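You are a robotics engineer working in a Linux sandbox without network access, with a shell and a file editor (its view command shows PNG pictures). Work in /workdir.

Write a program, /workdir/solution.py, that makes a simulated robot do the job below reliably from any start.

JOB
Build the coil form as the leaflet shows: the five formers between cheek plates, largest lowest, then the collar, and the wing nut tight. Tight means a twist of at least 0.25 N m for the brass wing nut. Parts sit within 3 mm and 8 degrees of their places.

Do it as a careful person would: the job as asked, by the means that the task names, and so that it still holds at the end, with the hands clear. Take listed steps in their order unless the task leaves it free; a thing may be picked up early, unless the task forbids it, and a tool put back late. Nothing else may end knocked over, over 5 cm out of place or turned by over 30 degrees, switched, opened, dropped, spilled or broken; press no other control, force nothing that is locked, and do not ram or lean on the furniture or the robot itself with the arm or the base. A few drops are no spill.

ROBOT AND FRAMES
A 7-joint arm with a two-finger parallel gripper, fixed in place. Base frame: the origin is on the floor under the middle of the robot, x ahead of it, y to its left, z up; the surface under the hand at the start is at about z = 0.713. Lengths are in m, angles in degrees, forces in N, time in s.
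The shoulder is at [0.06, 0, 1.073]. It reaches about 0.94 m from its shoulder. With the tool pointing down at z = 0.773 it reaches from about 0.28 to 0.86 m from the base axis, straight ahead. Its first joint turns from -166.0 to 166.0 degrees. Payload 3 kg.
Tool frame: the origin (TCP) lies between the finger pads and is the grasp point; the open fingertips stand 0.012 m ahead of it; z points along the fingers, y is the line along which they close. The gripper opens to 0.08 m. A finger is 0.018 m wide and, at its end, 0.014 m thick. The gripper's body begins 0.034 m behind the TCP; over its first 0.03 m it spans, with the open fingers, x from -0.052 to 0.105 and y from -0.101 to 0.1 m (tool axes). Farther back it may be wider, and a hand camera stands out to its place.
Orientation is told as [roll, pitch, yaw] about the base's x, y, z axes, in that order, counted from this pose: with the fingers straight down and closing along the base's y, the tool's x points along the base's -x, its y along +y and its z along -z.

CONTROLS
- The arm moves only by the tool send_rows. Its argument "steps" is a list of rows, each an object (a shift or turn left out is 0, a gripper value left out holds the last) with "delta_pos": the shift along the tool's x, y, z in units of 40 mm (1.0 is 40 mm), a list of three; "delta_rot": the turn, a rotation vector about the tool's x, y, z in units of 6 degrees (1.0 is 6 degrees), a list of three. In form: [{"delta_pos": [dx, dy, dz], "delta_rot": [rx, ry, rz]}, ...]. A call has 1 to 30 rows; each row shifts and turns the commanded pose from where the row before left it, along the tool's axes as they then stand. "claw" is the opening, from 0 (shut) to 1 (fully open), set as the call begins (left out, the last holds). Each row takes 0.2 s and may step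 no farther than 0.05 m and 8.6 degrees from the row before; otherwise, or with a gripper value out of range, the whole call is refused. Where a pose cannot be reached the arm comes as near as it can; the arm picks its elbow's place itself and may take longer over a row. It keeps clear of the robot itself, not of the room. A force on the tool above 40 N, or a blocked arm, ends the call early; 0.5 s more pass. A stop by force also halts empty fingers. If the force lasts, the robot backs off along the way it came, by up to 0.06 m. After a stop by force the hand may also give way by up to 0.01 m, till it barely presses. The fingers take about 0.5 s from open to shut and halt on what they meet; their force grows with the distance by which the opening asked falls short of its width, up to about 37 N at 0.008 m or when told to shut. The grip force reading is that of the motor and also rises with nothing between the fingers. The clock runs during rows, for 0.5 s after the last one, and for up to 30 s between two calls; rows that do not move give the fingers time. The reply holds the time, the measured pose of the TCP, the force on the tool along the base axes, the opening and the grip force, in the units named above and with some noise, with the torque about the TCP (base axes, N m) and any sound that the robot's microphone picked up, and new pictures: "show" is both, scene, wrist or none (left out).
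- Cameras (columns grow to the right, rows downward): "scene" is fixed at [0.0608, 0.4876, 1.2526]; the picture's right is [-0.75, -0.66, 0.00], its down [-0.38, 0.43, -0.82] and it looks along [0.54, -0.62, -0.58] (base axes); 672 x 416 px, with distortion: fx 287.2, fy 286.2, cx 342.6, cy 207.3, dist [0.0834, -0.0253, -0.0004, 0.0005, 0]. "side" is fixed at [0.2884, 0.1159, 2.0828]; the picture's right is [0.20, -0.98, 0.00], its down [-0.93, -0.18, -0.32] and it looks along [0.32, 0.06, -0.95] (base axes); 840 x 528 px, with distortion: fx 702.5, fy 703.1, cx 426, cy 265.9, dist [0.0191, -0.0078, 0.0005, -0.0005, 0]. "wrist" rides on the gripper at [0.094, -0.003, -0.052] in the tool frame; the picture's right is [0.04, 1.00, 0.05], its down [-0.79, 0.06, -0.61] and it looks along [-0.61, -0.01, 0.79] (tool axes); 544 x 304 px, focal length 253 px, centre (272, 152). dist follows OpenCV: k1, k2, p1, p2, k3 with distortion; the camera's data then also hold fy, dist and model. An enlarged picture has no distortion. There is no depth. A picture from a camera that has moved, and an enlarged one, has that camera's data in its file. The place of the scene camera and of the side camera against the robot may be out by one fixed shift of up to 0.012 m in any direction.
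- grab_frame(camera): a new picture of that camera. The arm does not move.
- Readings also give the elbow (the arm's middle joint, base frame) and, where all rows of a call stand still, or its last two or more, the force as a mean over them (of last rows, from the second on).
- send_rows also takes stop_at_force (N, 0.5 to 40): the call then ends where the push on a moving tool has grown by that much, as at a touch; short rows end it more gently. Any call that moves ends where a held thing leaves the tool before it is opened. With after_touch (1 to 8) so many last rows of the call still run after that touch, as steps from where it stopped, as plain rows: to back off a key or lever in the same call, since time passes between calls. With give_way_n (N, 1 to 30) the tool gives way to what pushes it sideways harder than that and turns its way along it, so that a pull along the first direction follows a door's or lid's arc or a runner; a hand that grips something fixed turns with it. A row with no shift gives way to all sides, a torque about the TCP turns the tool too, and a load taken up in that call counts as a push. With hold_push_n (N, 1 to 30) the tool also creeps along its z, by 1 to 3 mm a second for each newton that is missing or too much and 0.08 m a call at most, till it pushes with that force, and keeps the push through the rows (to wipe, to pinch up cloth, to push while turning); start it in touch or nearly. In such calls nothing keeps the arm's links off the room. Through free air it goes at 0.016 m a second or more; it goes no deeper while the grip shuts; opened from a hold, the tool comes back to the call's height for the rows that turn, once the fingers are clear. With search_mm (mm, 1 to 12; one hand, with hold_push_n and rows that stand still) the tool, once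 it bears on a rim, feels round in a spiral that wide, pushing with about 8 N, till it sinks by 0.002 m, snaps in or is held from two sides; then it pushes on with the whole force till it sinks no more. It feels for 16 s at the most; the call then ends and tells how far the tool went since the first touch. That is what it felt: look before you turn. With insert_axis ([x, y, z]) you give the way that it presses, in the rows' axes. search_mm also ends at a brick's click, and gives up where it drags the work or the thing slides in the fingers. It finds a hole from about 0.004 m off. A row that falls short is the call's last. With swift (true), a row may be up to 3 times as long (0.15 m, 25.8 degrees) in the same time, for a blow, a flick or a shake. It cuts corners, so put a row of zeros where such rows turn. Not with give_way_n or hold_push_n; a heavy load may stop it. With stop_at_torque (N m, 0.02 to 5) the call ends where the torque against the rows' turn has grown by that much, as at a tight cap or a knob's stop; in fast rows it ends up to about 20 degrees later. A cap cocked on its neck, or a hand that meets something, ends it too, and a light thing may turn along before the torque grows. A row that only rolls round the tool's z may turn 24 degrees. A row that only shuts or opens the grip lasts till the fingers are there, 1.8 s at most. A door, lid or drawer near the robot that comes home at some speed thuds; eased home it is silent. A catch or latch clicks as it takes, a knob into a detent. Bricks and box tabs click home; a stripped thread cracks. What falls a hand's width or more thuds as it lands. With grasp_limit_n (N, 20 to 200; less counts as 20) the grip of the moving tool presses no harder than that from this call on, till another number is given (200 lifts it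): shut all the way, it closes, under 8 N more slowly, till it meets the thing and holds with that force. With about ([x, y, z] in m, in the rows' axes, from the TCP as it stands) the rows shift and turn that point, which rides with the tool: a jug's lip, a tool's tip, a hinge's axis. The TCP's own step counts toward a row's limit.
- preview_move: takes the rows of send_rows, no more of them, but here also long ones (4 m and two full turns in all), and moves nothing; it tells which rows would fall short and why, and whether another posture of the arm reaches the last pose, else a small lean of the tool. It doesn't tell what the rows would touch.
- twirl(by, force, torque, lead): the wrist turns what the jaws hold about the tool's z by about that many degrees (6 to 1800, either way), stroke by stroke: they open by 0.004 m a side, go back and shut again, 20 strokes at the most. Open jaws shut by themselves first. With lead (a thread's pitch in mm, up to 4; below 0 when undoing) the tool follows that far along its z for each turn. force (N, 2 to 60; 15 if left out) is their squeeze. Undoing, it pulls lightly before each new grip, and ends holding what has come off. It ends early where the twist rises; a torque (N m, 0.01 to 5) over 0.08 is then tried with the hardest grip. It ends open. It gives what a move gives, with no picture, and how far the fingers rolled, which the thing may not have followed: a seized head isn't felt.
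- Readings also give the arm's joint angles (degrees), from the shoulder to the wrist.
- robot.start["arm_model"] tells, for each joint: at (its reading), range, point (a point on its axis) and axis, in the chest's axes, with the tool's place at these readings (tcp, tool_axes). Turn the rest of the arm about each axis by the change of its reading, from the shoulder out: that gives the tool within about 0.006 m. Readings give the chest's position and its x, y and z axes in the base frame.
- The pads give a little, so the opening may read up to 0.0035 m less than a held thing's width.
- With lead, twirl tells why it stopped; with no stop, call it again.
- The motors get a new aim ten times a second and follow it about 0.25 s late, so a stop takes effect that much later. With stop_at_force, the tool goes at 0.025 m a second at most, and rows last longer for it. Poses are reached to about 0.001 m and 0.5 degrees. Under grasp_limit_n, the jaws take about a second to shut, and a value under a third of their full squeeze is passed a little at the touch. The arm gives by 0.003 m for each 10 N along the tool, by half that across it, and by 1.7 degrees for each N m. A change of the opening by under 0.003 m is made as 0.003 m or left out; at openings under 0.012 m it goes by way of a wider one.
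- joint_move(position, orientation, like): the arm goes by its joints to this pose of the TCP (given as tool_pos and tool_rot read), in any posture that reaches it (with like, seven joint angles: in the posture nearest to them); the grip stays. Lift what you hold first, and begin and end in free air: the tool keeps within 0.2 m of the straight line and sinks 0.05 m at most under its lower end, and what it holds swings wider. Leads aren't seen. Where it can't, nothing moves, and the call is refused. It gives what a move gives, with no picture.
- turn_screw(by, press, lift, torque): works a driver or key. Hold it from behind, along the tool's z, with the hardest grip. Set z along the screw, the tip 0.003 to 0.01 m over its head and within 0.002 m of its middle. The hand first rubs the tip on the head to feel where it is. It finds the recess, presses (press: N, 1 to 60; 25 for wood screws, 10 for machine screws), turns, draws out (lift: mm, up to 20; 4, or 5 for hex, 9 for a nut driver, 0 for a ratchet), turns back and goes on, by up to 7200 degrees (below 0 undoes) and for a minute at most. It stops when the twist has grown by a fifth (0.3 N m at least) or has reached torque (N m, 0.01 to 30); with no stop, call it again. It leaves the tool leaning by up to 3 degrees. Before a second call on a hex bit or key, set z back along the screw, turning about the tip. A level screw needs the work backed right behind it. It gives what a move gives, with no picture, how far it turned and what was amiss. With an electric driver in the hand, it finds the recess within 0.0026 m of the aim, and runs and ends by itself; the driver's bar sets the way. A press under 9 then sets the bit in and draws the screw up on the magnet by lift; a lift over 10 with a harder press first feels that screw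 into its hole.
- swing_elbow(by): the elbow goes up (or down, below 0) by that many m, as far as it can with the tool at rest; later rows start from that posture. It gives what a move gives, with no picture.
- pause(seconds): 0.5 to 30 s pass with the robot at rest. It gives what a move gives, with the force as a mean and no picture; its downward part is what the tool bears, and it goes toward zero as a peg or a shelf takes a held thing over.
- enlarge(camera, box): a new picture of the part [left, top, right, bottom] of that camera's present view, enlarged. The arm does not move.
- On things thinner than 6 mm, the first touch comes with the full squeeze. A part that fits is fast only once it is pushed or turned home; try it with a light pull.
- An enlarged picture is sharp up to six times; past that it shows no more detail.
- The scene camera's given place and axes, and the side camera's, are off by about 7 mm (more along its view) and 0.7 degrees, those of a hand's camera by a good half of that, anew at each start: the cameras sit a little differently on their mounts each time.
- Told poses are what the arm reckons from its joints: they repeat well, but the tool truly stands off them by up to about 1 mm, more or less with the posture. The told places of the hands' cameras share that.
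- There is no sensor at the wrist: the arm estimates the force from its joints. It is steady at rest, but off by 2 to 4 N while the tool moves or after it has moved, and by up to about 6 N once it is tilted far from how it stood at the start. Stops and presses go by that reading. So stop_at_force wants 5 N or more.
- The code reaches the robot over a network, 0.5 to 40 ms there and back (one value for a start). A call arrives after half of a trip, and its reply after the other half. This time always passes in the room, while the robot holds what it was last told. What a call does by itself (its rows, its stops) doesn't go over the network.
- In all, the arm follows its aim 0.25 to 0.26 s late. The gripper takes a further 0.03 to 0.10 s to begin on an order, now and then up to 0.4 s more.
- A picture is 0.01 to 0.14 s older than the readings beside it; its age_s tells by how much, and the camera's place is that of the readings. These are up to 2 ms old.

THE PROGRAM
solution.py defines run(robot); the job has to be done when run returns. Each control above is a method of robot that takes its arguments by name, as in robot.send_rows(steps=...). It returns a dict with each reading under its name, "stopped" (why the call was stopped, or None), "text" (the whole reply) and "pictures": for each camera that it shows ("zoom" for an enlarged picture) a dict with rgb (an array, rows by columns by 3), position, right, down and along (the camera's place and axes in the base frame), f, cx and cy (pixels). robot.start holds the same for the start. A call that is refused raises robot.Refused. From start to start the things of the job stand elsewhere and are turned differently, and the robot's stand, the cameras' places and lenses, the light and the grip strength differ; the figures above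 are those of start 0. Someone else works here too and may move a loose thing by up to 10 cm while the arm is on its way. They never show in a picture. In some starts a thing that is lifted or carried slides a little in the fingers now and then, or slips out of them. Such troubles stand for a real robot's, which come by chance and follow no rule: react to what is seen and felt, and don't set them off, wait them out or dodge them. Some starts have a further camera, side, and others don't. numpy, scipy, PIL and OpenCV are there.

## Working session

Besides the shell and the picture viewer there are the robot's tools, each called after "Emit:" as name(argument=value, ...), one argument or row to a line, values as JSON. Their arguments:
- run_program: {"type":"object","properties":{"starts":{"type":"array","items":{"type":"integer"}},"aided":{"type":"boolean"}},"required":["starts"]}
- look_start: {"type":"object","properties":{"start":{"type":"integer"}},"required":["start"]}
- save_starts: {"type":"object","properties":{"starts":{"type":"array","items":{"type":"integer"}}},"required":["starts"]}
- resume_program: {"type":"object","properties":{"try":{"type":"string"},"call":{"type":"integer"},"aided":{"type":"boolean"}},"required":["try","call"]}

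Start 0 reads:
time_s: 0.0
tool_pos: [0.5185, 0.2104, 0.9976]
tool_rot: [0.0, 0.0, 0.0]
wrist_force: [0.1, 0.0, -0.2]
ft_torque: [-0.02, 0.0, 0.01]
grip_width: 0.0802
finger_force: 0.0
joint angles: [22.7, -2.0, 2.0, 132.6, 0.1, 49.5, 24.6]
elbow: [0.1249, 0.0301, 1.3921]
chest position: [-0.0, 0.0, 1.0731]
chest axes: [[1.0, -0.0001, 0.0], [0.0001, 1.0, 0.0], [0.0, 0.0, 1.0]]
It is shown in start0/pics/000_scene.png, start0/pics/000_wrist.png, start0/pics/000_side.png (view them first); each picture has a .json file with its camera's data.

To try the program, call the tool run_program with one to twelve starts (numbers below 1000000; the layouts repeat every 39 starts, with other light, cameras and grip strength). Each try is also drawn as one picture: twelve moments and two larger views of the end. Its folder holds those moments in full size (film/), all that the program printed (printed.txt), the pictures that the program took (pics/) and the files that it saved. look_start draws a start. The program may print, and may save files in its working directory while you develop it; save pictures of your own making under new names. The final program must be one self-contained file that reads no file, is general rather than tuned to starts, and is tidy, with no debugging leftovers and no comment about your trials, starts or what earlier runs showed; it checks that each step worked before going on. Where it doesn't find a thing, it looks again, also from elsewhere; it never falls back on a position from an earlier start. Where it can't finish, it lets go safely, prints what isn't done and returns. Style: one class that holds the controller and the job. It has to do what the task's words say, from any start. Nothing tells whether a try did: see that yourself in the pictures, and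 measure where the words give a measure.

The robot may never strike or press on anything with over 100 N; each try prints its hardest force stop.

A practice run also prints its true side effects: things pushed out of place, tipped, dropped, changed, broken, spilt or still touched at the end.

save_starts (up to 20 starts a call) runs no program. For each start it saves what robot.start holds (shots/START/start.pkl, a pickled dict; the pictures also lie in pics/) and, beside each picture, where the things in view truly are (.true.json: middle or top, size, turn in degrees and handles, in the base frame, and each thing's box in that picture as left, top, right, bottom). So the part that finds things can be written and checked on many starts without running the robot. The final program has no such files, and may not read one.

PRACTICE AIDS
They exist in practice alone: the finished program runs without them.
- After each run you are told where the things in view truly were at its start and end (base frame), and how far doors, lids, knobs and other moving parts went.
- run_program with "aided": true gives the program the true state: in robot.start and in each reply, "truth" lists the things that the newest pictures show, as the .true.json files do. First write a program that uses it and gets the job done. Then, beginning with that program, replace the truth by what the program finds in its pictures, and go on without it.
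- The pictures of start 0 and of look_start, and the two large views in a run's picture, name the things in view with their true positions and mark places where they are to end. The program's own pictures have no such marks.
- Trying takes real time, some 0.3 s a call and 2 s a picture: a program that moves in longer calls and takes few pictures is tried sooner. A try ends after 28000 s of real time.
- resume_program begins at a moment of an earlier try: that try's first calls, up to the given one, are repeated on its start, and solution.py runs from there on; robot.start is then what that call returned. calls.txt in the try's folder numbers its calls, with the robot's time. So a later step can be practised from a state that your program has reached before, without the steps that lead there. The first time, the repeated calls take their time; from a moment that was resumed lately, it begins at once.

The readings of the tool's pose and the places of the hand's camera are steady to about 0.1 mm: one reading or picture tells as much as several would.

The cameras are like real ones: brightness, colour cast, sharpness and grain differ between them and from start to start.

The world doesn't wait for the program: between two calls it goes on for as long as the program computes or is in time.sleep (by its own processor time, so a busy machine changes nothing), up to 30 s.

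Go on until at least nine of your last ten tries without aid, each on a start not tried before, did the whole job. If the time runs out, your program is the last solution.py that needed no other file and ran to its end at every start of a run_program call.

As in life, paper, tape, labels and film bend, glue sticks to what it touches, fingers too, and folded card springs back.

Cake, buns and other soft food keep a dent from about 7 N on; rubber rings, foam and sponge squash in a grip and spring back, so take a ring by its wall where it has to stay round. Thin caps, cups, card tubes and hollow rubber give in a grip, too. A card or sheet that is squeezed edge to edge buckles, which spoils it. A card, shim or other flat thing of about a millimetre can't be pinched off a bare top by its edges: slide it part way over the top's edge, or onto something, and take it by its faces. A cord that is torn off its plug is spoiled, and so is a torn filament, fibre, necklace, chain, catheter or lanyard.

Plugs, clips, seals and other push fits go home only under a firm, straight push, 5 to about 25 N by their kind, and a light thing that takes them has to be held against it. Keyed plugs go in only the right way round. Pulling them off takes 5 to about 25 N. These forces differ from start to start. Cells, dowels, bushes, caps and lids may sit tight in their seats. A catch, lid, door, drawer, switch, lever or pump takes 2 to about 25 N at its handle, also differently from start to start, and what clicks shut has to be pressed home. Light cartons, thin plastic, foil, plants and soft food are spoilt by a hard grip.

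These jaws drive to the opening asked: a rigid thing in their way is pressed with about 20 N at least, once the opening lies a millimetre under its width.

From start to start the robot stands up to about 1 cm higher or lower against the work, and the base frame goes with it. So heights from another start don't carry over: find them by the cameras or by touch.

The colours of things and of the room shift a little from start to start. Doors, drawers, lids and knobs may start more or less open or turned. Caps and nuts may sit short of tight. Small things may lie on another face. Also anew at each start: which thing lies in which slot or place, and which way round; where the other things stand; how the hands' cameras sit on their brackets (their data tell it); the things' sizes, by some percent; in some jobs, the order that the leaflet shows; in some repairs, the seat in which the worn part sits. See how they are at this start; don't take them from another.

```bash
cd /workdir && ls -laR . | head -50 && cat start0/pics/*.json; nproc; free -g; python3 -c "import cv2, numpy, scipy; print(cv2.__version__, numpy.__version__, scipy.__version__)"; python3 --version
```

```text
.:
total 16
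drwxr-xr-x  4 agent agent 4096 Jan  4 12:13 .
drwxr-xr-x 22 root  root  4096 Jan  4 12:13 ..
drwxr-xr-x  2 agent agent 4096 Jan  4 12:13 pics
drwxr-xr-x  3 agent agent 4096 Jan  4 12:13 start0

./pics:
total 8
drwxr-xr-x 2 agent agent 4096 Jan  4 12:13 .
drwxr-xr-x 4 agent agent 4096 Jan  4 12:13 ..

./start0:
total 12
drwxr-xr-x 3 agent agent 4096 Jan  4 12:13 .
drwxr-xr-x 4 agent agent 4096 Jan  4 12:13 ..
drwxr-xr-x 2 agent agent 4096 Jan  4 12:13 pics

./start0/pics:
total 1380
drwxr-xr-x 2 agent agent   4096 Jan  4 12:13 .
drwxr-xr-x 3 agent agent   4096 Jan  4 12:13 ..
-rw-r--r-- 1 agent agent    278 Jan  1  1970 000_scene.json
-rw-r--r-- 1 agent agent 423326 Jan  1  1970 000_scene.png
-rw-r--r-- 1 agent agent    275 Jan  1  1970 000_side.json
-rw-r--r-- 1 agent agent 673209 Jan  1  1970 000_side.png
-rw-r--r-- 1 agent agent    199 Jan  1  1970 000_wrist.json
-rw-r--r-- 1 agent agent 287277 Jan  1  1970 000_wrist.png
{"position": [0.0608, 0.4876, 1.2526], "right": [-0.7536, -0.6573, 0.0], "down": [-0.3788, 0.4344, -0.8172], "along": [0.5371, -0.6159, -0.5763], "f": 287.2, "cx": 342.6, "cy": 207.3, "fy": 286.2, "dist": [0.0834, -0.0253, -0.0004, 0.0005, 0], "model": "radial", "age_s": 0.027}{"position": [0.2884, 0.1159, 2.0828], "right": [0.1952, -0.9808, 0.0], "down": [-0.9288, -0.1849, -0.3211], "along": [0.315, 0.0627, -0.947], "f": 702.5, "cx": 426.0, "cy": 265.9, "fy": 703.1, "dist": [0.0191, -0.0078, 0.0005, -0.0005, 0], "model": "radial", "age_s": 0.044}{"position": [0.4239, 0.2073, 1.048], "right": [-0.0373, 0.9982, -0.0473], "down": [0.7881, 0.0584, 0.6128], "along": [0.6143, -0.0144, -0.7889], "f": 252.7, "cx": 272.0, "cy": 152.0, "age_s": 0.042}2
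               total        used        free      shared  buff/cache   available
Mem:               3           0           3           0           0           3
Swap:              0           0           0
4.12.0 2.3.5 1.16.1
Python 3.13.15
```

View /workdir/start0/pics/000_scene.png

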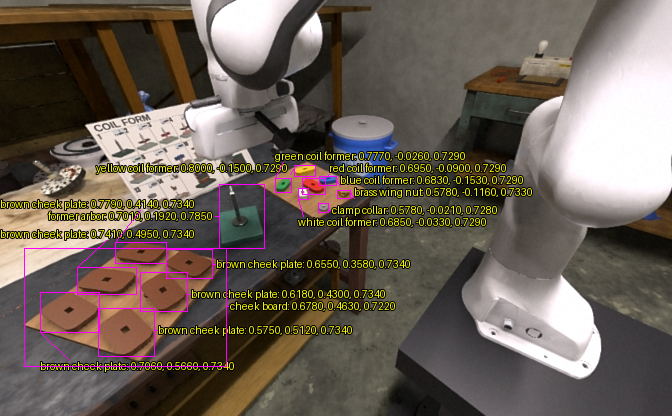

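View /workdir/start0/pics/000_wrist.png

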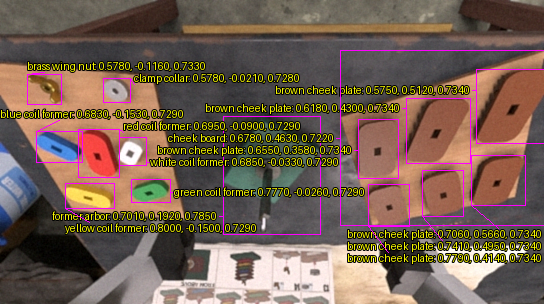

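View /workdir/start0/pics/000_side.png

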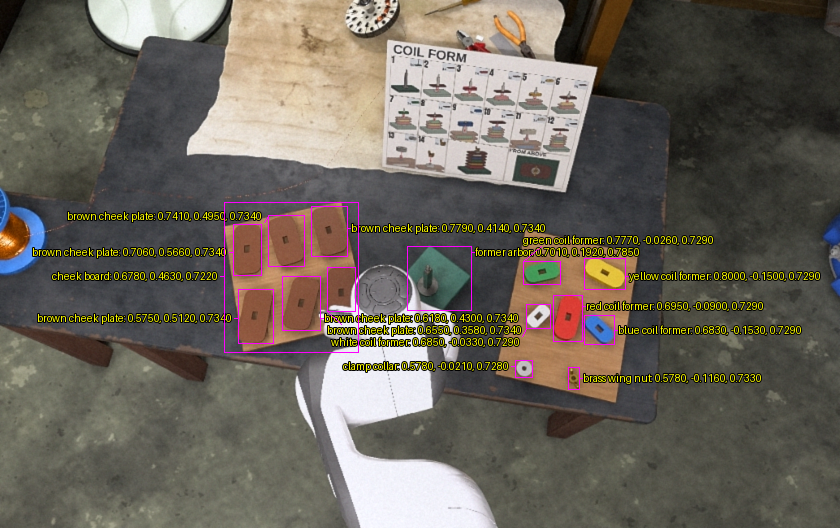

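Emit:
save_starts(
  starts=[0,1,2,3,4,5,6,7,8,9,10,11,12,13,14,15,16,17,18,19],
)

```text
shots/0: start.pkl, pics/000_scene.true.json, pics/000_wrist.true.json, pics/000_side.true.json
shots/1: start.pkl, pics/000_scene.true.json, pics/000_wrist.true.json, pics/000_side.true.json
shots/2: start.pkl, pics/000_scene.true.json, pics/000_wrist.true.json, pics/000_side.true.json
shots/3: start.pkl, pics/000_scene.true.json, pics/000_wrist.true.json, pics/000_side.true.json
shots/4: start.pkl, pics/000_scene.true.json, pics/000_wrist.true.json, pics/000_side.true.json
shots/5: start.pkl, pics/000_scene.true.json, pics/000_wrist.true.json, pics/000_side.true.json
shots/6: start.pkl, pics/000_scene.true.json, pics/000_wrist.true.json, pics/000_side.true.json
shots/7: start.pkl, pics/000_scene.true.json, pics/000_wrist.true.json, pics/000_side.true.json
shots/8: start.pkl, pics/000_scene.true.json, pics/000_wrist.true.json, pics/000_side.true.json
shots/9: start.pkl, pics/000_scene.true.json, pics/000_wrist.true.json, pics/000_side.true.json
shots/10: start.pkl, pics/000_scene.true.json, pics/000_wrist.true.json, pics/000_side.true.json
shots/11: start.pkl, pics/000_scene.true.json, pics/000_wrist.true.json, pics/000_side.true.json
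shots/12: start.pkl, pics/000_scene.true.json, pics/000_wrist.true.json, pics/000_side.true.json
shots/13: start.pkl, pics/000_scene.true.json, pics/000_wrist.true.json, pics/000_side.true.json
shots/14: start.pkl, pics/000_scene.true.json, pics/000_wrist.true.json, pics/000_side.true.json
shots/15: start.pkl, pics/000_scene.true.json, pics/000_wrist.true.json, pics/000_side.true.json
shots/16: start.pkl, pics/000_scene.true.json, pics/000_wrist.true.json, pics/000_side.true.json
shots/17: start.pkl, pics/000_scene.true.json, pics/000_wrist.true.json, pics/000_side.true.json
shots/18: start.pkl, pics/000_scene.true.json, pics/000_wrist.true.json, pics/000_side.true.json
shots/19: start.pkl, pics/000_scene.true.json, pics/000_wrist.true.json, pics/000_side.true.json
```

```bash
cd /workdir && ls -R shots/0 && python3 -c "
import json
for c in ['scene','wrist','side']:
    d=json.load(open(f'shots/0/pics/000_{c}.true.json'))
    print(c)
    if isinstance(d,dict):
        for k,v in d.items():
            if isinstance(v,list):
                for e in v: print('  ',k,e)
            else: print(k,v)
    else:
        for e in d: print('  ',e)
import pickle
s=pickle.load(open('shots/0/start.pkl','rb'))
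for k,v in s.items():
    if k=='pictures':
        for c,p in v.items(): print(c,{a:(b if a!='rgb' else b.shape) for a,b in p.items()})
    else: print(k,v)
"
```

```text
shots/0:
pics
start.pkl

shots/0/pics:
000_scene.json
000_scene.png
000_scene.true.json
000_side.json
000_side.png
000_side.true.json
000_wrist.json
000_wrist.png
000_wrist.true.json
scene
time_s 0.0
   things {'name': 'former arbor', 'centre': [0.701, 0.192, 0.785], 'size': [0.107, 0.146, 0.145], 'yaw': -118.0, 'tilt': 0, 'foot_top_z': [0.713, 0.858], 'box': [219, 184, 264, 248]}
   things {'name': 'brown cheek plate', 'centre': [0.575, 0.512, 0.734], 'size': [0.055, 0.105, 0.005], 'yaw': 96.0, 'tilt': 0, 'foot_top_z': [0.732, 0.737], 'box': [98, 308, 154, 356]}
   things {'name': 'red coil former', 'centre': [0.695, -0.09, 0.729], 'size': [0.043, 0.09, 0.014], 'yaw': -95.0, 'tilt': 0, 'foot_top_z': [0.722, 0.736], 'box': [302, 178, 325, 194]}
   things {'name': 'brown cheek plate', 'centre': [0.618, 0.43, 0.734], 'size': [0.055, 0.105, 0.005], 'yaw': -89.0, 'tilt': 0, 'foot_top_z': [0.732, 0.737], 'box': [140, 272, 187, 311]}
   things {'name': 'yellow coil former', 'centre': [0.8, -0.15, 0.729], 'size': [0.039, 0.08, 0.014], 'yaw': -19.0, 'tilt': 0, 'foot_top_z': [0.722, 0.736], 'box': [294, 165, 315, 176]}
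   things {'name': 'brown cheek plate', 'centre': [0.655, 0.358, 0.734], 'size': [0.055, 0.105, 0.005], 'yaw': -75.0, 'tilt': 0, 'foot_top_z': [0.732, 0.737], 'box': [166, 249, 212, 278]}
   things {'name': 'green coil former', 'centre': [0.777, -0.026, 0.729], 'size': [0.035, 0.07, 0.014], 'yaw': 25.0, 'tilt': 0, 'foot_top_z': [0.722, 0.736], 'box': [275, 178, 291, 192]}
   things {'name': 'brown cheek plate', 'centre': [0.706, 0.566, 0.734], 'size': [0.055, 0.105, 0.005], 'yaw': -75.0, 'tilt': 0, 'foot_top_z': [0.732, 0.737], 'box': [40, 292, 99, 332]}
   things {'name': 'blue coil former', 'centre': [0.683, -0.153, 0.729], 'size': [0.031, 0.06, 0.014], 'yaw': -36.0, 'tilt': 0, 'foot_top_z': [0.722, 0.736], 'box': [319, 176, 336, 185]}
   things {'name': 'brown cheek plate', 'centre': [0.741, 0.495, 0.734], 'size': [0.055, 0.105, 0.005], 'yaw': -60.0, 'tilt': 0, 'foot_top_z': [0.732, 0.737], 'box': [77, 267, 136, 294]}
   things {'name': 'white coil former', 'centre': [0.685, -0.033, 0.729], 'size': [0.027, 0.051, 0.014], 'yaw': 55.0, 'tilt': 0, 'foot_top_z': [0.722, 0.736], 'box': [298, 188, 308, 199]}
   things {'name': 'brown cheek plate', 'centre': [0.779, 0.414, 0.734], 'size': [0.055, 0.105, 0.005], 'yaw': 118.0, 'tilt': 0, 'foot_top_z': [0.732, 0.737], 'box': [115, 242, 166, 263]}
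   things {'name': 'clamp collar', 'centre': [0.578, -0.021, 0.728], 'size': [0.031, 0.031, 0.011], 'yaw': 4.0, 'tilt': 0, 'foot_top_z': [0.722, 0.733], 'box': [318, 203, 328, 212]}
   things {'name': 'brass wing nut', 'centre': [0.578, -0.116, 0.733], 'size': [0.044, 0.018, 0.021], 'yaw': 27.0, 'tilt': 0, 'foot_top_z': [0.722, 0.744], 'box': [337, 190, 350, 198]}
   things {'name': 'cheek board', 'centre': [0.678, 0.463, 0.722], 'size': [0.247, 0.27, 0.019], 'yaw': -65.0, 'tilt': 0, 'foot_top_z': [0.713, 0.732], 'box': [24, 248, 226, 366]}
wrist
time_s 0.0
   things {'name': 'former arbor', 'centre': [0.701, 0.192, 0.785], 'size': [0.107, 0.146, 0.145], 'yaw': -118.0, 'tilt': 0, 'foot_top_z': [0.713, 0.858], 'box': [223, 116, 320, 234]}
   things {'name': 'brown cheek plate', 'centre': [0.575, 0.512, 0.734], 'size': [0.055, 0.105, 0.005], 'yaw': 96.0, 'tilt': 0, 'foot_top_z': [0.732, 0.737], 'box': [476, 69, 544, 143]}
   things {'name': 'red coil former', 'centre': [0.695, -0.09, 0.729], 'size': [0.043, 0.09, 0.014], 'yaw': -95.0, 'tilt': 0, 'foot_top_z': [0.722, 0.736], 'box': [78, 129, 119, 177]}
   things {'name': 'brown cheek plate', 'centre': [0.618, 0.43, 0.734], 'size': [0.055, 0.105, 0.005], 'yaw': -89.0, 'tilt': 0, 'foot_top_z': [0.732, 0.737], 'box': [406, 98, 470, 163]}
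   things {'name': 'yellow coil former', 'centre': [0.8, -0.15, 0.729], 'size': [0.039, 0.08, 0.014], 'yaw': -19.0, 'tilt': 0, 'foot_top_z': [0.722, 0.736], 'box': [65, 183, 114, 208]}
   things {'name': 'brown cheek plate', 'centre': [0.655, 0.358, 0.734], 'size': [0.055, 0.105, 0.005], 'yaw': -75.0, 'tilt': 0, 'foot_top_z': [0.732, 0.737], 'box': [358, 119, 398, 178]}
   things {'name': 'green coil former', 'centre': [0.777, -0.026, 0.729], 'size': [0.035, 0.07, 0.014], 'yaw': 25.0, 'tilt': 0, 'foot_top_z': [0.722, 0.736], 'box': [131, 179, 170, 202]}
   things {'name': 'brown cheek plate', 'centre': [0.706, 0.566, 0.734], 'size': [0.055, 0.105, 0.005], 'yaw': -75.0, 'tilt': 0, 'foot_top_z': [0.732, 0.737], 'box': [471, 155, 525, 205]}
   things {'name': 'blue coil former', 'centre': [0.683, -0.153, 0.729], 'size': [0.031, 0.06, 0.014], 'yaw': -36.0, 'tilt': 0, 'foot_top_z': [0.722, 0.736], 'box': [36, 131, 82, 162]}
   things {'name': 'brown cheek plate', 'centre': [0.741, 0.495, 0.734], 'size': [0.055, 0.105, 0.005], 'yaw': -60.0, 'tilt': 0, 'foot_top_z': [0.732, 0.737], 'box': [422, 170, 463, 216]}
   things {'name': 'white coil former', 'centre': [0.685, -0.033, 0.729], 'size': [0.027, 0.051, 0.014], 'yaw': 55.0, 'tilt': 0, 'foot_top_z': [0.722, 0.736], 'box': [119, 137, 146, 165]}
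   things {'name': 'brown cheek plate', 'centre': [0.779, 0.414, 0.734], 'size': [0.055, 0.105, 0.005], 'yaw': 118.0, 'tilt': 0, 'foot_top_z': [0.732, 0.737], 'box': [368, 184, 409, 226]}
   things {'name': 'clamp collar', 'centre': [0.578, -0.021, 0.728], 'size': [0.031, 0.031, 0.011], 'yaw': 4.0, 'tilt': 0, 'foot_top_z': [0.722, 0.733], 'box': [103, 78, 130, 102]}
   things {'name': 'brass wing nut', 'centre': [0.578, -0.116, 0.733], 'size': [0.044, 0.018, 0.021], 'yaw': 27.0, 'tilt': 0, 'foot_top_z': [0.722, 0.744], 'box': [27, 74, 61, 104]}
   things {'name': 'cheek board', 'centre': [0.678, 0.463, 0.722], 'size': [0.247, 0.27, 0.019], 'yaw': -65.0, 'tilt': 0, 'foot_top_z': [0.713, 0.732], 'box': [340, 50, 544, 225]}
side
time_s 0.0
   things {'name': 'former arbor', 'centre': [0.701, 0.192, 0.785], 'size': [0.107, 0.146, 0.145], 'yaw': -118.0, 'tilt': 0, 'foot_top_z': [0.713, 0.858], 'box': [407, 246, 471, 310]}
   things {'name': 'brown cheek plate', 'centre': [0.575, 0.512, 0.734], 'size': [0.055, 0.105, 0.005], 'yaw': 96.0, 'tilt': 0, 'foot_top_z': [0.732, 0.737], 'box': [238, 289, 273, 343]}
   things {'name': 'red coil former', 'centre': [0.695, -0.09, 0.729], 'size': [0.043, 0.09, 0.014], 'yaw': -95.0, 'tilt': 0, 'foot_top_z': [0.722, 0.736], 'box': [553, 295, 582, 341]}
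   things {'name': 'brown cheek plate', 'centre': [0.618, 0.43, 0.734], 'size': [0.055, 0.105, 0.005], 'yaw': -89.0, 'tilt': 0, 'foot_top_z': [0.732, 0.737], 'box': [282, 276, 320, 330]}
   things {'name': 'yellow coil former', 'centre': [0.8, -0.15, 0.729], 'size': [0.039, 0.08, 0.014], 'yaw': -19.0, 'tilt': 0, 'foot_top_z': [0.722, 0.736], 'box': [584, 258, 625, 289]}
   things {'name': 'brown cheek plate', 'centre': [0.655, 0.358, 0.734], 'size': [0.055, 0.105, 0.005], 'yaw': -75.0, 'tilt': 0, 'foot_top_z': [0.732, 0.737], 'box': [327, 267, 355, 311]}
   things {'name': 'green coil former', 'centre': [0.777, -0.026, 0.729], 'size': [0.035, 0.07, 0.014], 'yaw': 25.0, 'tilt': 0, 'foot_top_z': [0.722, 0.736], 'box': [523, 261, 560, 284]}
   things {'name': 'brown cheek plate', 'centre': [0.706, 0.566, 0.734], 'size': [0.055, 0.105, 0.005], 'yaw': -75.0, 'tilt': 0, 'foot_top_z': [0.732, 0.737], 'box': [233, 224, 261, 275]}
   things {'name': 'blue coil former', 'centre': [0.683, -0.153, 0.729], 'size': [0.031, 0.06, 0.014], 'yaw': -36.0, 'tilt': 0, 'foot_top_z': [0.722, 0.736], 'box': [584, 315, 614, 344]}
   things {'name': 'brown cheek plate', 'centre': [0.741, 0.495, 0.734], 'size': [0.055, 0.105, 0.005], 'yaw': -60.0, 'tilt': 0, 'foot_top_z': [0.732, 0.737], 'box': [268, 215, 304, 266]}
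   things {'name': 'white coil former', 'centre': [0.685, -0.033, 0.729], 'size': [0.027, 0.051, 0.014], 'yaw': 55.0, 'tilt': 0, 'foot_top_z': [0.722, 0.736], 'box': [526, 304, 550, 328]}
   things {'name': 'brown cheek plate', 'centre': [0.779, 0.414, 0.734], 'size': [0.055, 0.105, 0.005], 'yaw': 118.0, 'tilt': 0, 'foot_top_z': [0.732, 0.737], 'box': [311, 206, 347, 256]}
   things {'name': 'clamp collar', 'centre': [0.578, -0.021, 0.728], 'size': [0.031, 0.031, 0.011], 'yaw': 4.0, 'tilt': 0, 'foot_top_z': [0.722, 0.733], 'box': [515, 360, 532, 377]}
   things {'name': 'brass wing nut', 'centre': [0.578, -0.116, 0.733], 'size': [0.044, 0.018, 0.021], 'yaw': 27.0, 'tilt': 0, 'foot_top_z': [0.722, 0.744], 'box': [568, 367, 579, 389]}
   things {'name': 'cheek board', 'centre': [0.678, 0.463, 0.722], 'size': [0.247, 0.27, 0.019], 'yaw': -65.0, 'tilt': 0, 'foot_top_z': [0.713, 0.732], 'box': [224, 202, 358, 352]}
stopped None
text time_s: 0.0
tool_pos: [0.5185, 0.2104, 0.9976]
tool_rot: [0.0, 0.0, 0.0]
wrist_force: [0.1, 0.0, -0.2]
ft_torque: [-0.02, 0.0, 0.01]
grip_width: 0.0802
finger_force: 0.0
joint angles: [22.7, -2.0, 2.0, 132.6, 0.1, 49.5, 24.6]
elbow: [0.1249, 0.0301, 1.3921]
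chest position: [-0.0, 0.0, 1.0731]
chest axes: [[1.0, -0.0001, 0.0], [0.0001, 1.0, 0.0], [0.0, 0.0, 1.0]]
time_s 0.0
tool_pos [0.5185, 0.2104, 0.9976]
tool_rot [0.0, 0.0, 0.0]
wrist_force [0.1, 0.0, -0.2]
ft_torque [-0.02, 0.0, 0.01]
grip_width 0.0802
finger_force 0.0
joint angles [22.7, -2.0, 2.0, 132.6, 0.1, 49.5, 24.6]
elbow [0.1249, 0.0301, 1.3921]
chest position [-0.0, 0.0, 1.0731]
chest axes [[1.0, -0.0001, 0.0], [0.0001, 1.0, 0.0], [0.0, 0.0, 1.0]]
scene {'position': array([0.0608, 0.4876, 1.2526]), 'right': array([-0.7536, -0.6573,  0.    ]), 'down': array([-0.3788,  0.4344, -0.8172]), 'along': array([ 0.5371, -0.6159, -0.5763]), 'f': 287.2, 'cx': 342.6, 'cy': 207.3, 'fy': 286.2, 'dist': array([ 0.0834, -0.0253, -0.0004,  0.0005,  0.    ]), 'model': 'radial', 'age_s': 0.027, 'rgb': (416, 672, 3)}
wrist {'position': array([0.4239, 0.2073, 1.048 ]), 'right': array([-0.0373,  0.9982, -0.0473]), 'down': array([0.7881, 0.0584, 0.6128]), 'along': array([ 0.6143, -0.0144, -0.7889]), 'f': 252.7, 'cx': 272.0, 'cy': 152.0, 'age_s': 0.042, 'rgb': (304, 544, 3)}
side {'position': array([0.2884, 0.1159, 2.0828]), 'right': array([ 0.1952, -0.9808,  0.    ]), 'down': array([-0.9288, -0.1849, -0.3211]), 'along': array([ 0.315 ,  0.0627, -0.947 ]), 'f': 702.5, 'cx': 426.0, 'cy': 265.9, 'fy': 703.1, 'dist': array([ 0.0191, -0.0078,  0.0005, -0.0005,  0.    ]), 'model': 'radial', 'age_s': 0.044, 'rgb': (528, 840, 3)}
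arm_model {'at': [22.7, -2.01, 1.96, 132.59, 0.07, 49.47, 24.6], 'range': [[-164.0, 164.0], [-99.0, 99.0], [-164.0, 164.0], [6.0, 174.0], [-164.0, 164.0], [-33.0, 179.0], [-209.0, 119.0]], 'point': [[0.06, 0.0, 0.0], [0.06, 0.0, 0.0], [0.0498, -0.0043, 0.3158], [0.1247, 0.0301, 0.3187], [0.4386, 0.1739, 0.1315], [0.4386, 0.1739, 0.1315], [0.5186, 0.2105, 0.0244]], 'axis': [[0.0, 0.0, 1.0], [-0.3858, 0.9226, 0.0], [-0.0323, -0.0135, 0.9994], [-0.4171, 0.9089, -0.0012], [0.6905, 0.316, -0.6506], [-0.4163, 0.9092, -0.0002], [-0.0008, -0.0007, -1.0]], 'slides': [False, False, False, False, False, False, False], 'tcp': [0.5185, 0.2104, -0.0756], 'tool_axes': [[-1.0, -0.0001, 0.0008], [-0.0001, 1.0, -0.0007], [-0.0008, -0.0007, -1.0]]}
```

Emit:
save_starts(
  starts=[20,21,22,23,24,25,26,27,28,29,30,31,32,33,34,35,36,37,38],
)

```text
shots/20: start.pkl, pics/000_scene.true.json, pics/000_wrist.true.json, pics/000_side.true.json
shots/21: start.pkl, pics/000_scene.true.json, pics/000_wrist.true.json, pics/000_side.true.json
shots/22: start.pkl, pics/000_scene.true.json, pics/000_wrist.true.json, pics/000_side.true.json
shots/23: start.pkl, pics/000_scene.true.json, pics/000_wrist.true.json, pics/000_side.true.json
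shots/24: start.pkl, pics/000_scene.true.json, pics/000_wrist.true.json, pics/000_side.true.json
shots/25: start.pkl, pics/000_scene.true.json, pics/000_wrist.true.json, pics/000_side.true.json
shots/26: start.pkl, pics/000_scene.true.json, pics/000_wrist.true.json, pics/000_side.true.json
shots/27: start.pkl, pics/000_scene.true.json, pics/000_wrist.true.json, pics/000_side.true.json
shots/28: start.pkl, pics/000_scene.true.json, pics/000_wrist.true.json, pics/000_side.true.json
shots/29: start.pkl, pics/000_scene.true.json, pics/000_wrist.true.json, pics/000_side.true.json
shots/30: start.pkl, pics/000_scene.true.json, pics/000_wrist.true.json, pics/000_side.true.json
shots/31: start.pkl, pics/000_scene.true.json, pics/000_wrist.true.json, pics/000_side.true.json
shots/32: start.pkl, pics/000_scene.true.json, pics/000_wrist.true.json, pics/000_side.true.json
shots/33: start.pkl, pics/000_scene.true.json, pics/000_wrist.true.json, pics/000_side.true.json
shots/34: start.pkl, pics/000_scene.true.json, pics/000_wrist.true.json, pics/000_side.true.json
shots/35: start.pkl, pics/000_scene.true.json, pics/000_wrist.true.json, pics/000_side.true.json
shots/36: start.pkl, pics/000_scene.true.json, pics/000_wrist.true.json, pics/000_side.true.json
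shots/37: start.pkl, pics/000_scene.true.json, pics/000_wrist.true.json, pics/000_side.true.json
shots/38: start.pkl, pics/000_scene.true.json, pics/000_wrist.true.json, pics/000_side.true.json
```

```bash
cd /workdir && mkdir -p dev && python3 -c "
import cv2
im=cv2.imread('shots/0/pics/000_side.png')
cv2.imwrite('dev/a.png',cv2.resize(im[30:200,370:610],None,fx=6,fy=6,interpolation=cv2.INTER_CUBIC))
"; python3 -c "
import json,pickle
for s in range(39):
    st=pickle.load(open(f'shots/{s}/start.pkl','rb'))
    T={}
    for c in st['pictures']:
        for e in json.load(open(f'shots/{s}/pics/000_{c}.true.json'))['things']:
            T[(e['name'],tuple(e['centre']))]=e
    print(s,list(st['pictures']),st['tool_pos'],st['tool_rot'],len(T))
    if s<6:
        for k,e in sorted(T.items()): print('   ',e['name'],e['centre'],e['size'],e['yaw'],e['tilt'],e['foot_top_z'])
"
```

```text
0 ['scene', 'wrist', 'side'] [0.5185, 0.2104, 0.9976] [0.0, 0.0, 0.0] 15
    blue coil former [0.683, -0.153, 0.729] [0.031, 0.06, 0.014] -36.0 0 [0.722, 0.736]
    brass wing nut [0.578, -0.116, 0.733] [0.044, 0.018, 0.021] 27.0 0 [0.722, 0.744]
    brown cheek plate [0.575, 0.512, 0.734] [0.055, 0.105, 0.005] 96.0 0 [0.732, 0.737]
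    brown cheek plate [0.618, 0.43, 0.734] [0.055, 0.105, 0.005] -89.0 0 [0.732, 0.737]
    brown cheek plate [0.655, 0.358, 0.734] [0.055, 0.105, 0.005] -75.0 0 [0.732, 0.737]
    brown cheek plate [0.706, 0.566, 0.734] [0.055, 0.105, 0.005] -75.0 0 [0.732, 0.737]
    brown cheek plate [0.741, 0.495, 0.734] [0.055, 0.105, 0.005] -60.0 0 [0.732, 0.737]
    brown cheek plate [0.779, 0.414, 0.734] [0.055, 0.105, 0.005] 118.0 0 [0.732, 0.737]
    cheek board [0.678, 0.463, 0.722] [0.247, 0.27, 0.019] -65.0 0 [0.713, 0.732]
    clamp collar [0.578, -0.021, 0.728] [0.031, 0.031, 0.011] 4.0 0 [0.722, 0.733]
    former arbor [0.701, 0.192, 0.785] [0.107, 0.146, 0.145] -118.0 0 [0.713, 0.858]
    green coil former [0.777, -0.026, 0.729] [0.035, 0.07, 0.014] 25.0 0 [0.722, 0.736]
    red coil former [0.695, -0.09, 0.729] [0.043, 0.09, 0.014] -95.0 0 [0.722, 0.736]
    white coil former [0.685, -0.033, 0.729] [0.027, 0.051, 0.014] 55.0 0 [0.722, 0.736]
    yellow coil former [0.8, -0.15, 0.729] [0.039, 0.08, 0.014] -19.0 0 [0.722, 0.736]
1 ['scene', 'wrist', 'side'] [0.4104, 0.2589, 0.98] [0.0, 0.0, 0.0] 15
    blue coil former [0.632, 0.292, 0.736] [0.032, 0.062, 0.014] -56.0 0 [0.729, 0.743]
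    brass wing nut [0.568, 0.276, 0.74] [0.045, 0.018, 0.022] 102.0 0 [0.729, 0.751]
    brown cheek plate [0.067, 0.677, 0.741] [0.056, 0.108, 0.005] 157.0 0 [0.739, 0.744]
    brown cheek plate [0.128, 0.809, 0.741] [0.056, 0.108, 0.005] 156.0 0 [0.739, 0.744]
    brown cheek plate [0.148, 0.648, 0.741] [0.056, 0.108, 0.005] 176.0 0 [0.739, 0.744]
    brown cheek plate [0.205, 0.781, 0.741] [0.056, 0.108, 0.005] -43.0 0 [0.739, 0.744]
    brown cheek plate [0.223, 0.617, 0.741] [0.056, 0.108, 0.005] -9.0 0 [0.739, 0.744]
    brown cheek plate [0.278, 0.747, 0.741] [0.056, 0.108, 0.005] 149.0 0 [0.739, 0.744]
    clamp collar [0.478, 0.305, 0.734] [0.032, 0.032, 0.011] -113.0 0 [0.729, 0.74]
    former arbor [0.397, 0.508, 0.794] [0.11, 0.15, 0.149] -88.0 0 [0.719, 0.868]
    former board [0.614, 0.365, 0.724] [0.237, 0.298, 0.009] -40.0 0 [0.719, 0.729]
    green coil former [0.624, 0.459, 0.736] [0.036, 0.072, 0.014] 163.0 0 [0.729, 0.743]
    red coil former [0.709, 0.398, 0.736] [0.044, 0.092, 0.014] 158.0 0 [0.729, 0.743]
    white coil former [0.535, 0.364, 0.736] [0.028, 0.052, 0.014] -74.0 0 [0.729, 0.743]
    yellow coil former [0.617, 0.358, 0.736] [0.04, 0.082, 0.014] -58.0 0 [0.729, 0.743]
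2 ['scene', 'wrist', 'side'] [0.3528, 0.3333, 1.0436] [0.0, -0.1, 0.1] 16
    blue coil former [0.535, 0.133, 0.727] [0.031, 0.059, 0.013] 40.0 0 [0.721, 0.734]
    brass wing nut [0.468, 0.126, 0.731] [0.043, 0.017, 0.021] -95.0 0 [0.721, 0.741]
    brown cheek plate [0.084, 0.595, 0.731] [0.053, 0.103, 0.005] -41.0 0 [0.729, 0.734]
    brown cheek plate [0.154, 0.532, 0.731] [0.053, 0.103, 0.005] -74.0 0 [0.729, 0.734]
    brown cheek plate [0.185, 0.693, 0.731] [0.053, 0.103, 0.005] -37.0 0 [0.729, 0.734]
    brown cheek plate [0.215, 0.475, 0.731] [0.053, 0.103, 0.005] 137.0 0 [0.729, 0.734]
    brown cheek plate [0.244, 0.632, 0.731] [0.053, 0.103, 0.005] 139.0 0 [0.729, 0.734]
    brown cheek plate [0.305, 0.574, 0.731] [0.053, 0.103, 0.005] -72.0 0 [0.729, 0.734]
    cheek board [0.198, 0.586, 0.72] [0.254, 0.276, 0.017] -43.0 0 [0.711, 0.729]
    clamp collar [0.403, 0.226, 0.726] [0.031, 0.031, 0.01] 154.0 0 [0.721, 0.731]
    former arbor [0.352, 0.357, 0.782] [0.105, 0.143, 0.142] -48.0 0 [0.711, 0.853]
    former board [0.545, 0.209, 0.716] [0.247, 0.308, 0.009] -63.0 0 [0.711, 0.721]
    green coil former [0.572, 0.301, 0.727] [0.034, 0.069, 0.013] 133.0 0 [0.721, 0.734]
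    red coil former [0.673, 0.196, 0.727] [0.042, 0.088, 0.013] 174.0 0 [0.721, 0.734]
    white coil former [0.498, 0.262, 0.727] [0.027, 0.05, 0.013] -29.0 0 [0.721, 0.734]
    yellow coil former [0.5, 0.193, 0.727] [0.038, 0.078, 0.013] 130.0 0 [0.721, 0.734]
3 ['scene', 'wrist', 'side'] [0.3934, 0.3362, 1.0321] [0.2, 0.0, 0.0] 15
    blue coil former [0.532, -0.272, 0.733] [0.03, 0.059, 0.013] 81.0 0 [0.727, 0.74]
    brass wing nut [0.432, -0.24, 0.737] [0.042, 0.017, 0.021] -32.0 0 [0.727, 0.747]
    brown cheek plate [0.442, 0.306, 0.738] [0.053, 0.102, 0.005] -73.0 0 [0.736, 0.74]
    brown cheek plate [0.444, 0.389, 0.738] [0.053, 0.102, 0.005] -98.0 0 [0.736, 0.74]
    brown cheek plate [0.454, 0.214, 0.738] [0.053, 0.102, 0.005] 102.0 0 [0.736, 0.74]
    brown cheek plate [0.582, 0.397, 0.738] [0.053, 0.102, 0.005] 87.0 0 [0.736, 0.74]
    brown cheek plate [0.587, 0.228, 0.738] [0.053, 0.102, 0.005] 87.0 0 [0.736, 0.74]
    brown cheek plate [0.587, 0.318, 0.738] [0.053, 0.102, 0.005] 98.0 0 [0.736, 0.74]
    cheek board [0.517, 0.31, 0.726] [0.251, 0.279, 0.018] -87.0 0 [0.717, 0.736]
    clamp collar [0.411, -0.159, 0.732] [0.03, 0.03, 0.01] -107.0 0 [0.727, 0.737]
    former arbor [0.564, 0.074, 0.788] [0.104, 0.142, 0.14] 22.0 0 [0.717, 0.858]
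    green coil former [0.596, -0.082, 0.733] [0.034, 0.068, 0.013] 101.0 0 [0.727, 0.74]
    red coil former [0.534, -0.21, 0.733] [0.042, 0.087, 0.013] 103.0 0 [0.727, 0.74]
    white coil former [0.489, -0.133, 0.733] [0.026, 0.049, 0.013] -4.0 0 [0.727, 0.74]
    yellow coil former [0.639, -0.257, 0.733] [0.038, 0.077, 0.013] 136.0 0 [0.727, 0.74]
4 ['scene', 'wrist', 'side'] [0.4347, 0.2484, 1.022] [0.0, 0.0, -0.1] 15
    blue coil former [0.662, 0.229, 0.717] [0.033, 0.063, 0.014] 108.0 0 [0.709, 0.724]
    brass wing nut [0.609, 0.2, 0.719] [0.046, 0.018, 0.022] -103.0 90 [0.709, 0.728]
    brown cheek plate [0.188, 0.669, 0.721] [0.057, 0.11, 0.005] 139.0 0 [0.718, 0.724]
    brown cheek plate [0.252, 0.618, 0.721] [0.057, 0.11, 0.005] 158.0 0 [0.718, 0.724]
    brown cheek plate [0.268, 0.77, 0.721] [0.057, 0.11, 0.005] 159.0 0 [0.718, 0.724]
    brown cheek plate [0.324, 0.566, 0.721] [0.057, 0.11, 0.005] -43.0 0 [0.718, 0.724]
    brown cheek plate [0.338, 0.727, 0.721] [0.057, 0.11, 0.005] -15.0 0 [0.718, 0.724]
    brown cheek plate [0.404, 0.675, 0.721] [0.057, 0.11, 0.005] -36.0 0 [0.718, 0.724]
    clamp collar [0.581, 0.273, 0.715] [0.033, 0.033, 0.011] -134.0 0 [0.709, 0.721]
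    former arbor [0.524, 0.469, 0.777] [0.112, 0.153, 0.152] -129.0 0 [0.701, 0.852]
    former board [0.678, 0.319, 0.705] [0.223, 0.283, 0.009] -48.0 0 [0.701, 0.709]
    green coil former [0.686, 0.416, 0.717] [0.037, 0.074, 0.014] 88.0 0 [0.709, 0.724]
    red coil former [0.664, 0.32, 0.717] [0.045, 0.094, 0.014] 157.0 0 [0.709, 0.724]
    white coil former [0.608, 0.378, 0.717] [0.029, 0.053, 0.014] 122.0 0 [0.709, 0.724]
    yellow coil former [0.753, 0.333, 0.717] [0.041, 0.084, 0.014] 108.0 0 [0.709, 0.724]
5 ['scene', 'wrist', 'side'] [0.4263, 0.2317, 0.9848] [0.0, 0.0, 0.1] 16
    blue coil former [0.539, 0.124, 0.721] [0.03, 0.058, 0.013] -69.0 0 [0.714, 0.727]
    brass wing nut [0.455, 0.127, 0.723] [0.042, 0.017, 0.02] -86.0 90 [0.714, 0.731]
    brown cheek plate [0.048, 0.661, 0.726] [0.053, 0.101, 0.005] -72.0 0 [0.724, 0.729]
    brown cheek plate [0.095, 0.589, 0.726] [0.053, 0.101, 0.005] 115.0 0 [0.724, 0.729]
    brown cheek plate [0.15, 0.743, 0.726] [0.053, 0.101, 0.005] -27.0 0 [0.724, 0.729]
    brown cheek plate [0.155, 0.526, 0.726] [0.053, 0.101, 0.005] -33.0 0 [0.724, 0.729]
    brown cheek plate [0.207, 0.678, 0.726] [0.053, 0.101, 0.005] -52.0 0 [0.724, 0.729]
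    brown cheek plate [0.256, 0.608, 0.726] [0.053, 0.101, 0.005] 119.0 0 [0.724, 0.729]
    clamp collar [0.399, 0.178, 0.719] [0.03, 0.03, 0.01] 106.0 0 [0.714, 0.725]
    coil form leaflet [0.656, 0.55, 0.831] [0.394, 0.181, 0.249] -52.0 0 [0.706, 0.955]
    former arbor [0.373, 0.488, 0.775] [0.103, 0.141, 0.139] -11.0 0 [0.705, 0.845]
    former board [0.52, 0.218, 0.71] [0.252, 0.304, 0.009] -36.0 0 [0.705, 0.714]
    green coil former [0.506, 0.345, 0.721] [0.034, 0.068, 0.013] 99.0 0 [0.714, 0.727]
    red coil former [0.506, 0.228, 0.721] [0.041, 0.086, 0.013] -118.0 0 [0.714, 0.727]
    white coil former [0.431, 0.216, 0.721] [0.026, 0.049, 0.013] -2.0 0 [0.714, 0.727]
    yellow coil former [0.602, 0.249, 0.721] [0.038, 0.077, 0.013] -109.0 0 [0.714, 0.727]
6 ['scene', 'wrist', 'side'] [0.431, 0.2371, 1.0603] [0.0, 0.1, 0.0] 15
7 ['scene', 'wrist', 'side'] [0.0616, 0.499, 0.9782] [0.1, 0.0, 0.1] 15
8 ['scene', 'wrist', 'side'] [0.4695, 0.2233, 1.0537] [0.0, 0.0, 0.0] 15
9 ['scene', 'wrist', 'side'] [0.4764, 0.0939, 1.0061] [0.0, -0.1, 0.0] 15
10 ['scene', 'wrist', 'side'] [0.2535, 0.427, 1.0408] [-0.1, -0.1, 0.2] 16
11 ['scene', 'wrist', 'side'] [0.5281, 0.0147, 1.0552] [0.0, 0.0, 0.0] 15
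12 ['scene', 'wrist', 'side'] [0.5196, 0.0673, 1.0298] [0.0, 0.0, -0.1] 14
13 ['scene', 'wrist', 'side'] [0.4555, 0.1013, 0.9961] [-0.1, 0.0, 0.4] 15
14 ['scene', 'wrist', 'side'] [0.0827, 0.4117, 1.0445] [0.2, 0.1, 0.0] 15
15 ['scene', 'wrist', 'side'] [0.4245, 0.169, 1.058] [0.0, 0.0, 0.0] 15
16 ['scene', 'wrist', 'side'] [0.4208, 0.2413, 1.0374] [0.1, 0.0, 0.0] 15
17 ['scene', 'wrist', 'side'] [0.1856, 0.4512, 0.9867] [0.0, 0.0, 0.0] 15
18 ['scene', 'wrist', 'side'] [0.416, -0.3331, 0.9911] [0.1, 0.1, 0.1] 15
19 ['scene', 'wrist', 'side'] [0.3761, 0.4147, 1.0404] [0.0, 0.0, 0.0] 16
20 ['scene', 'wrist', 'side'] [-0.0654, 0.4379, 1.0155] [0.0, 0.0, -0.1] 15
21 ['scene', 'wrist', 'side'] [0.4419, 0.2945, 1.0267] [0.0, 0.0, 0.0] 15
22 ['scene', 'wrist', 'side'] [0.405, 0.3867, 1.0241] [0.0, 0.0, 0.0] 16
23 ['scene', 'wrist', 'side'] [0.5103, 0.2308, 0.991] [0.1, 0.0, 0.0] 15
24 ['scene', 'wrist', 'side'] [0.4689, 0.1247, 1.049] [0.0, 0.0, 0.0] 15
25 ['scene', 'wrist', 'side'] [0.4075, 0.263, 0.9827] [0.0, 0.0, 0.0] 15
26 ['scene', 'wrist', 'side'] [0.4004, 0.3913, 1.0238] [0.0, 0.0, 0.0] 16
27 ['scene', 'wrist', 'side'] [0.3042, 0.3992, 1.0338] [0.0, 0.0, 0.1] 16
28 ['scene', 'wrist', 'side'] [0.4287, 0.0206, 0.9972] [0.0, 0.0, -0.1] 14
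29 ['scene', 'wrist', 'side'] [0.1046, 0.5332, 0.9506] [-0.1, 0.0, 0.0] 15
30 ['scene', 'wrist', 'side'] [0.269, 0.4351, 1.0415] [0.0, -0.1, 0.0] 15
31 ['scene', 'wrist', 'side'] [0.1288, 0.522, 0.9864] [0.0, 0.0, -0.1] 15
32 ['scene', 'wrist', 'side'] [0.485, -0.0138, 0.9779] [0.0, 0.0, 0.0] 15
33 ['scene', 'wrist', 'side'] [0.4593, 0.0789, 1.0725] [0.0, -0.1, 0.0] 15
34 ['scene', 'wrist', 'side'] [0.5226, 0.0175, 1.0673] [0.0, 0.0, 0.0] 14
35 ['scene', 'wrist', 'side'] [0.2047, 0.3866, 1.0321] [-0.1, 0.0, 0.1] 15
36 ['scene', 'wrist', 'side'] [0.094, 0.4563, 1.0149] [-0.1, 0.0, 0.0] 15
37 ['scene', 'wrist', 'side'] [-0.1018, 0.4054, 1.0495] [0.0, 0.0, 0.0] 14
38 ['scene', 'wrist', 'side'] [0.4123, 0.379, 0.9674] [0.0, 0.0, 0.1] 16
```

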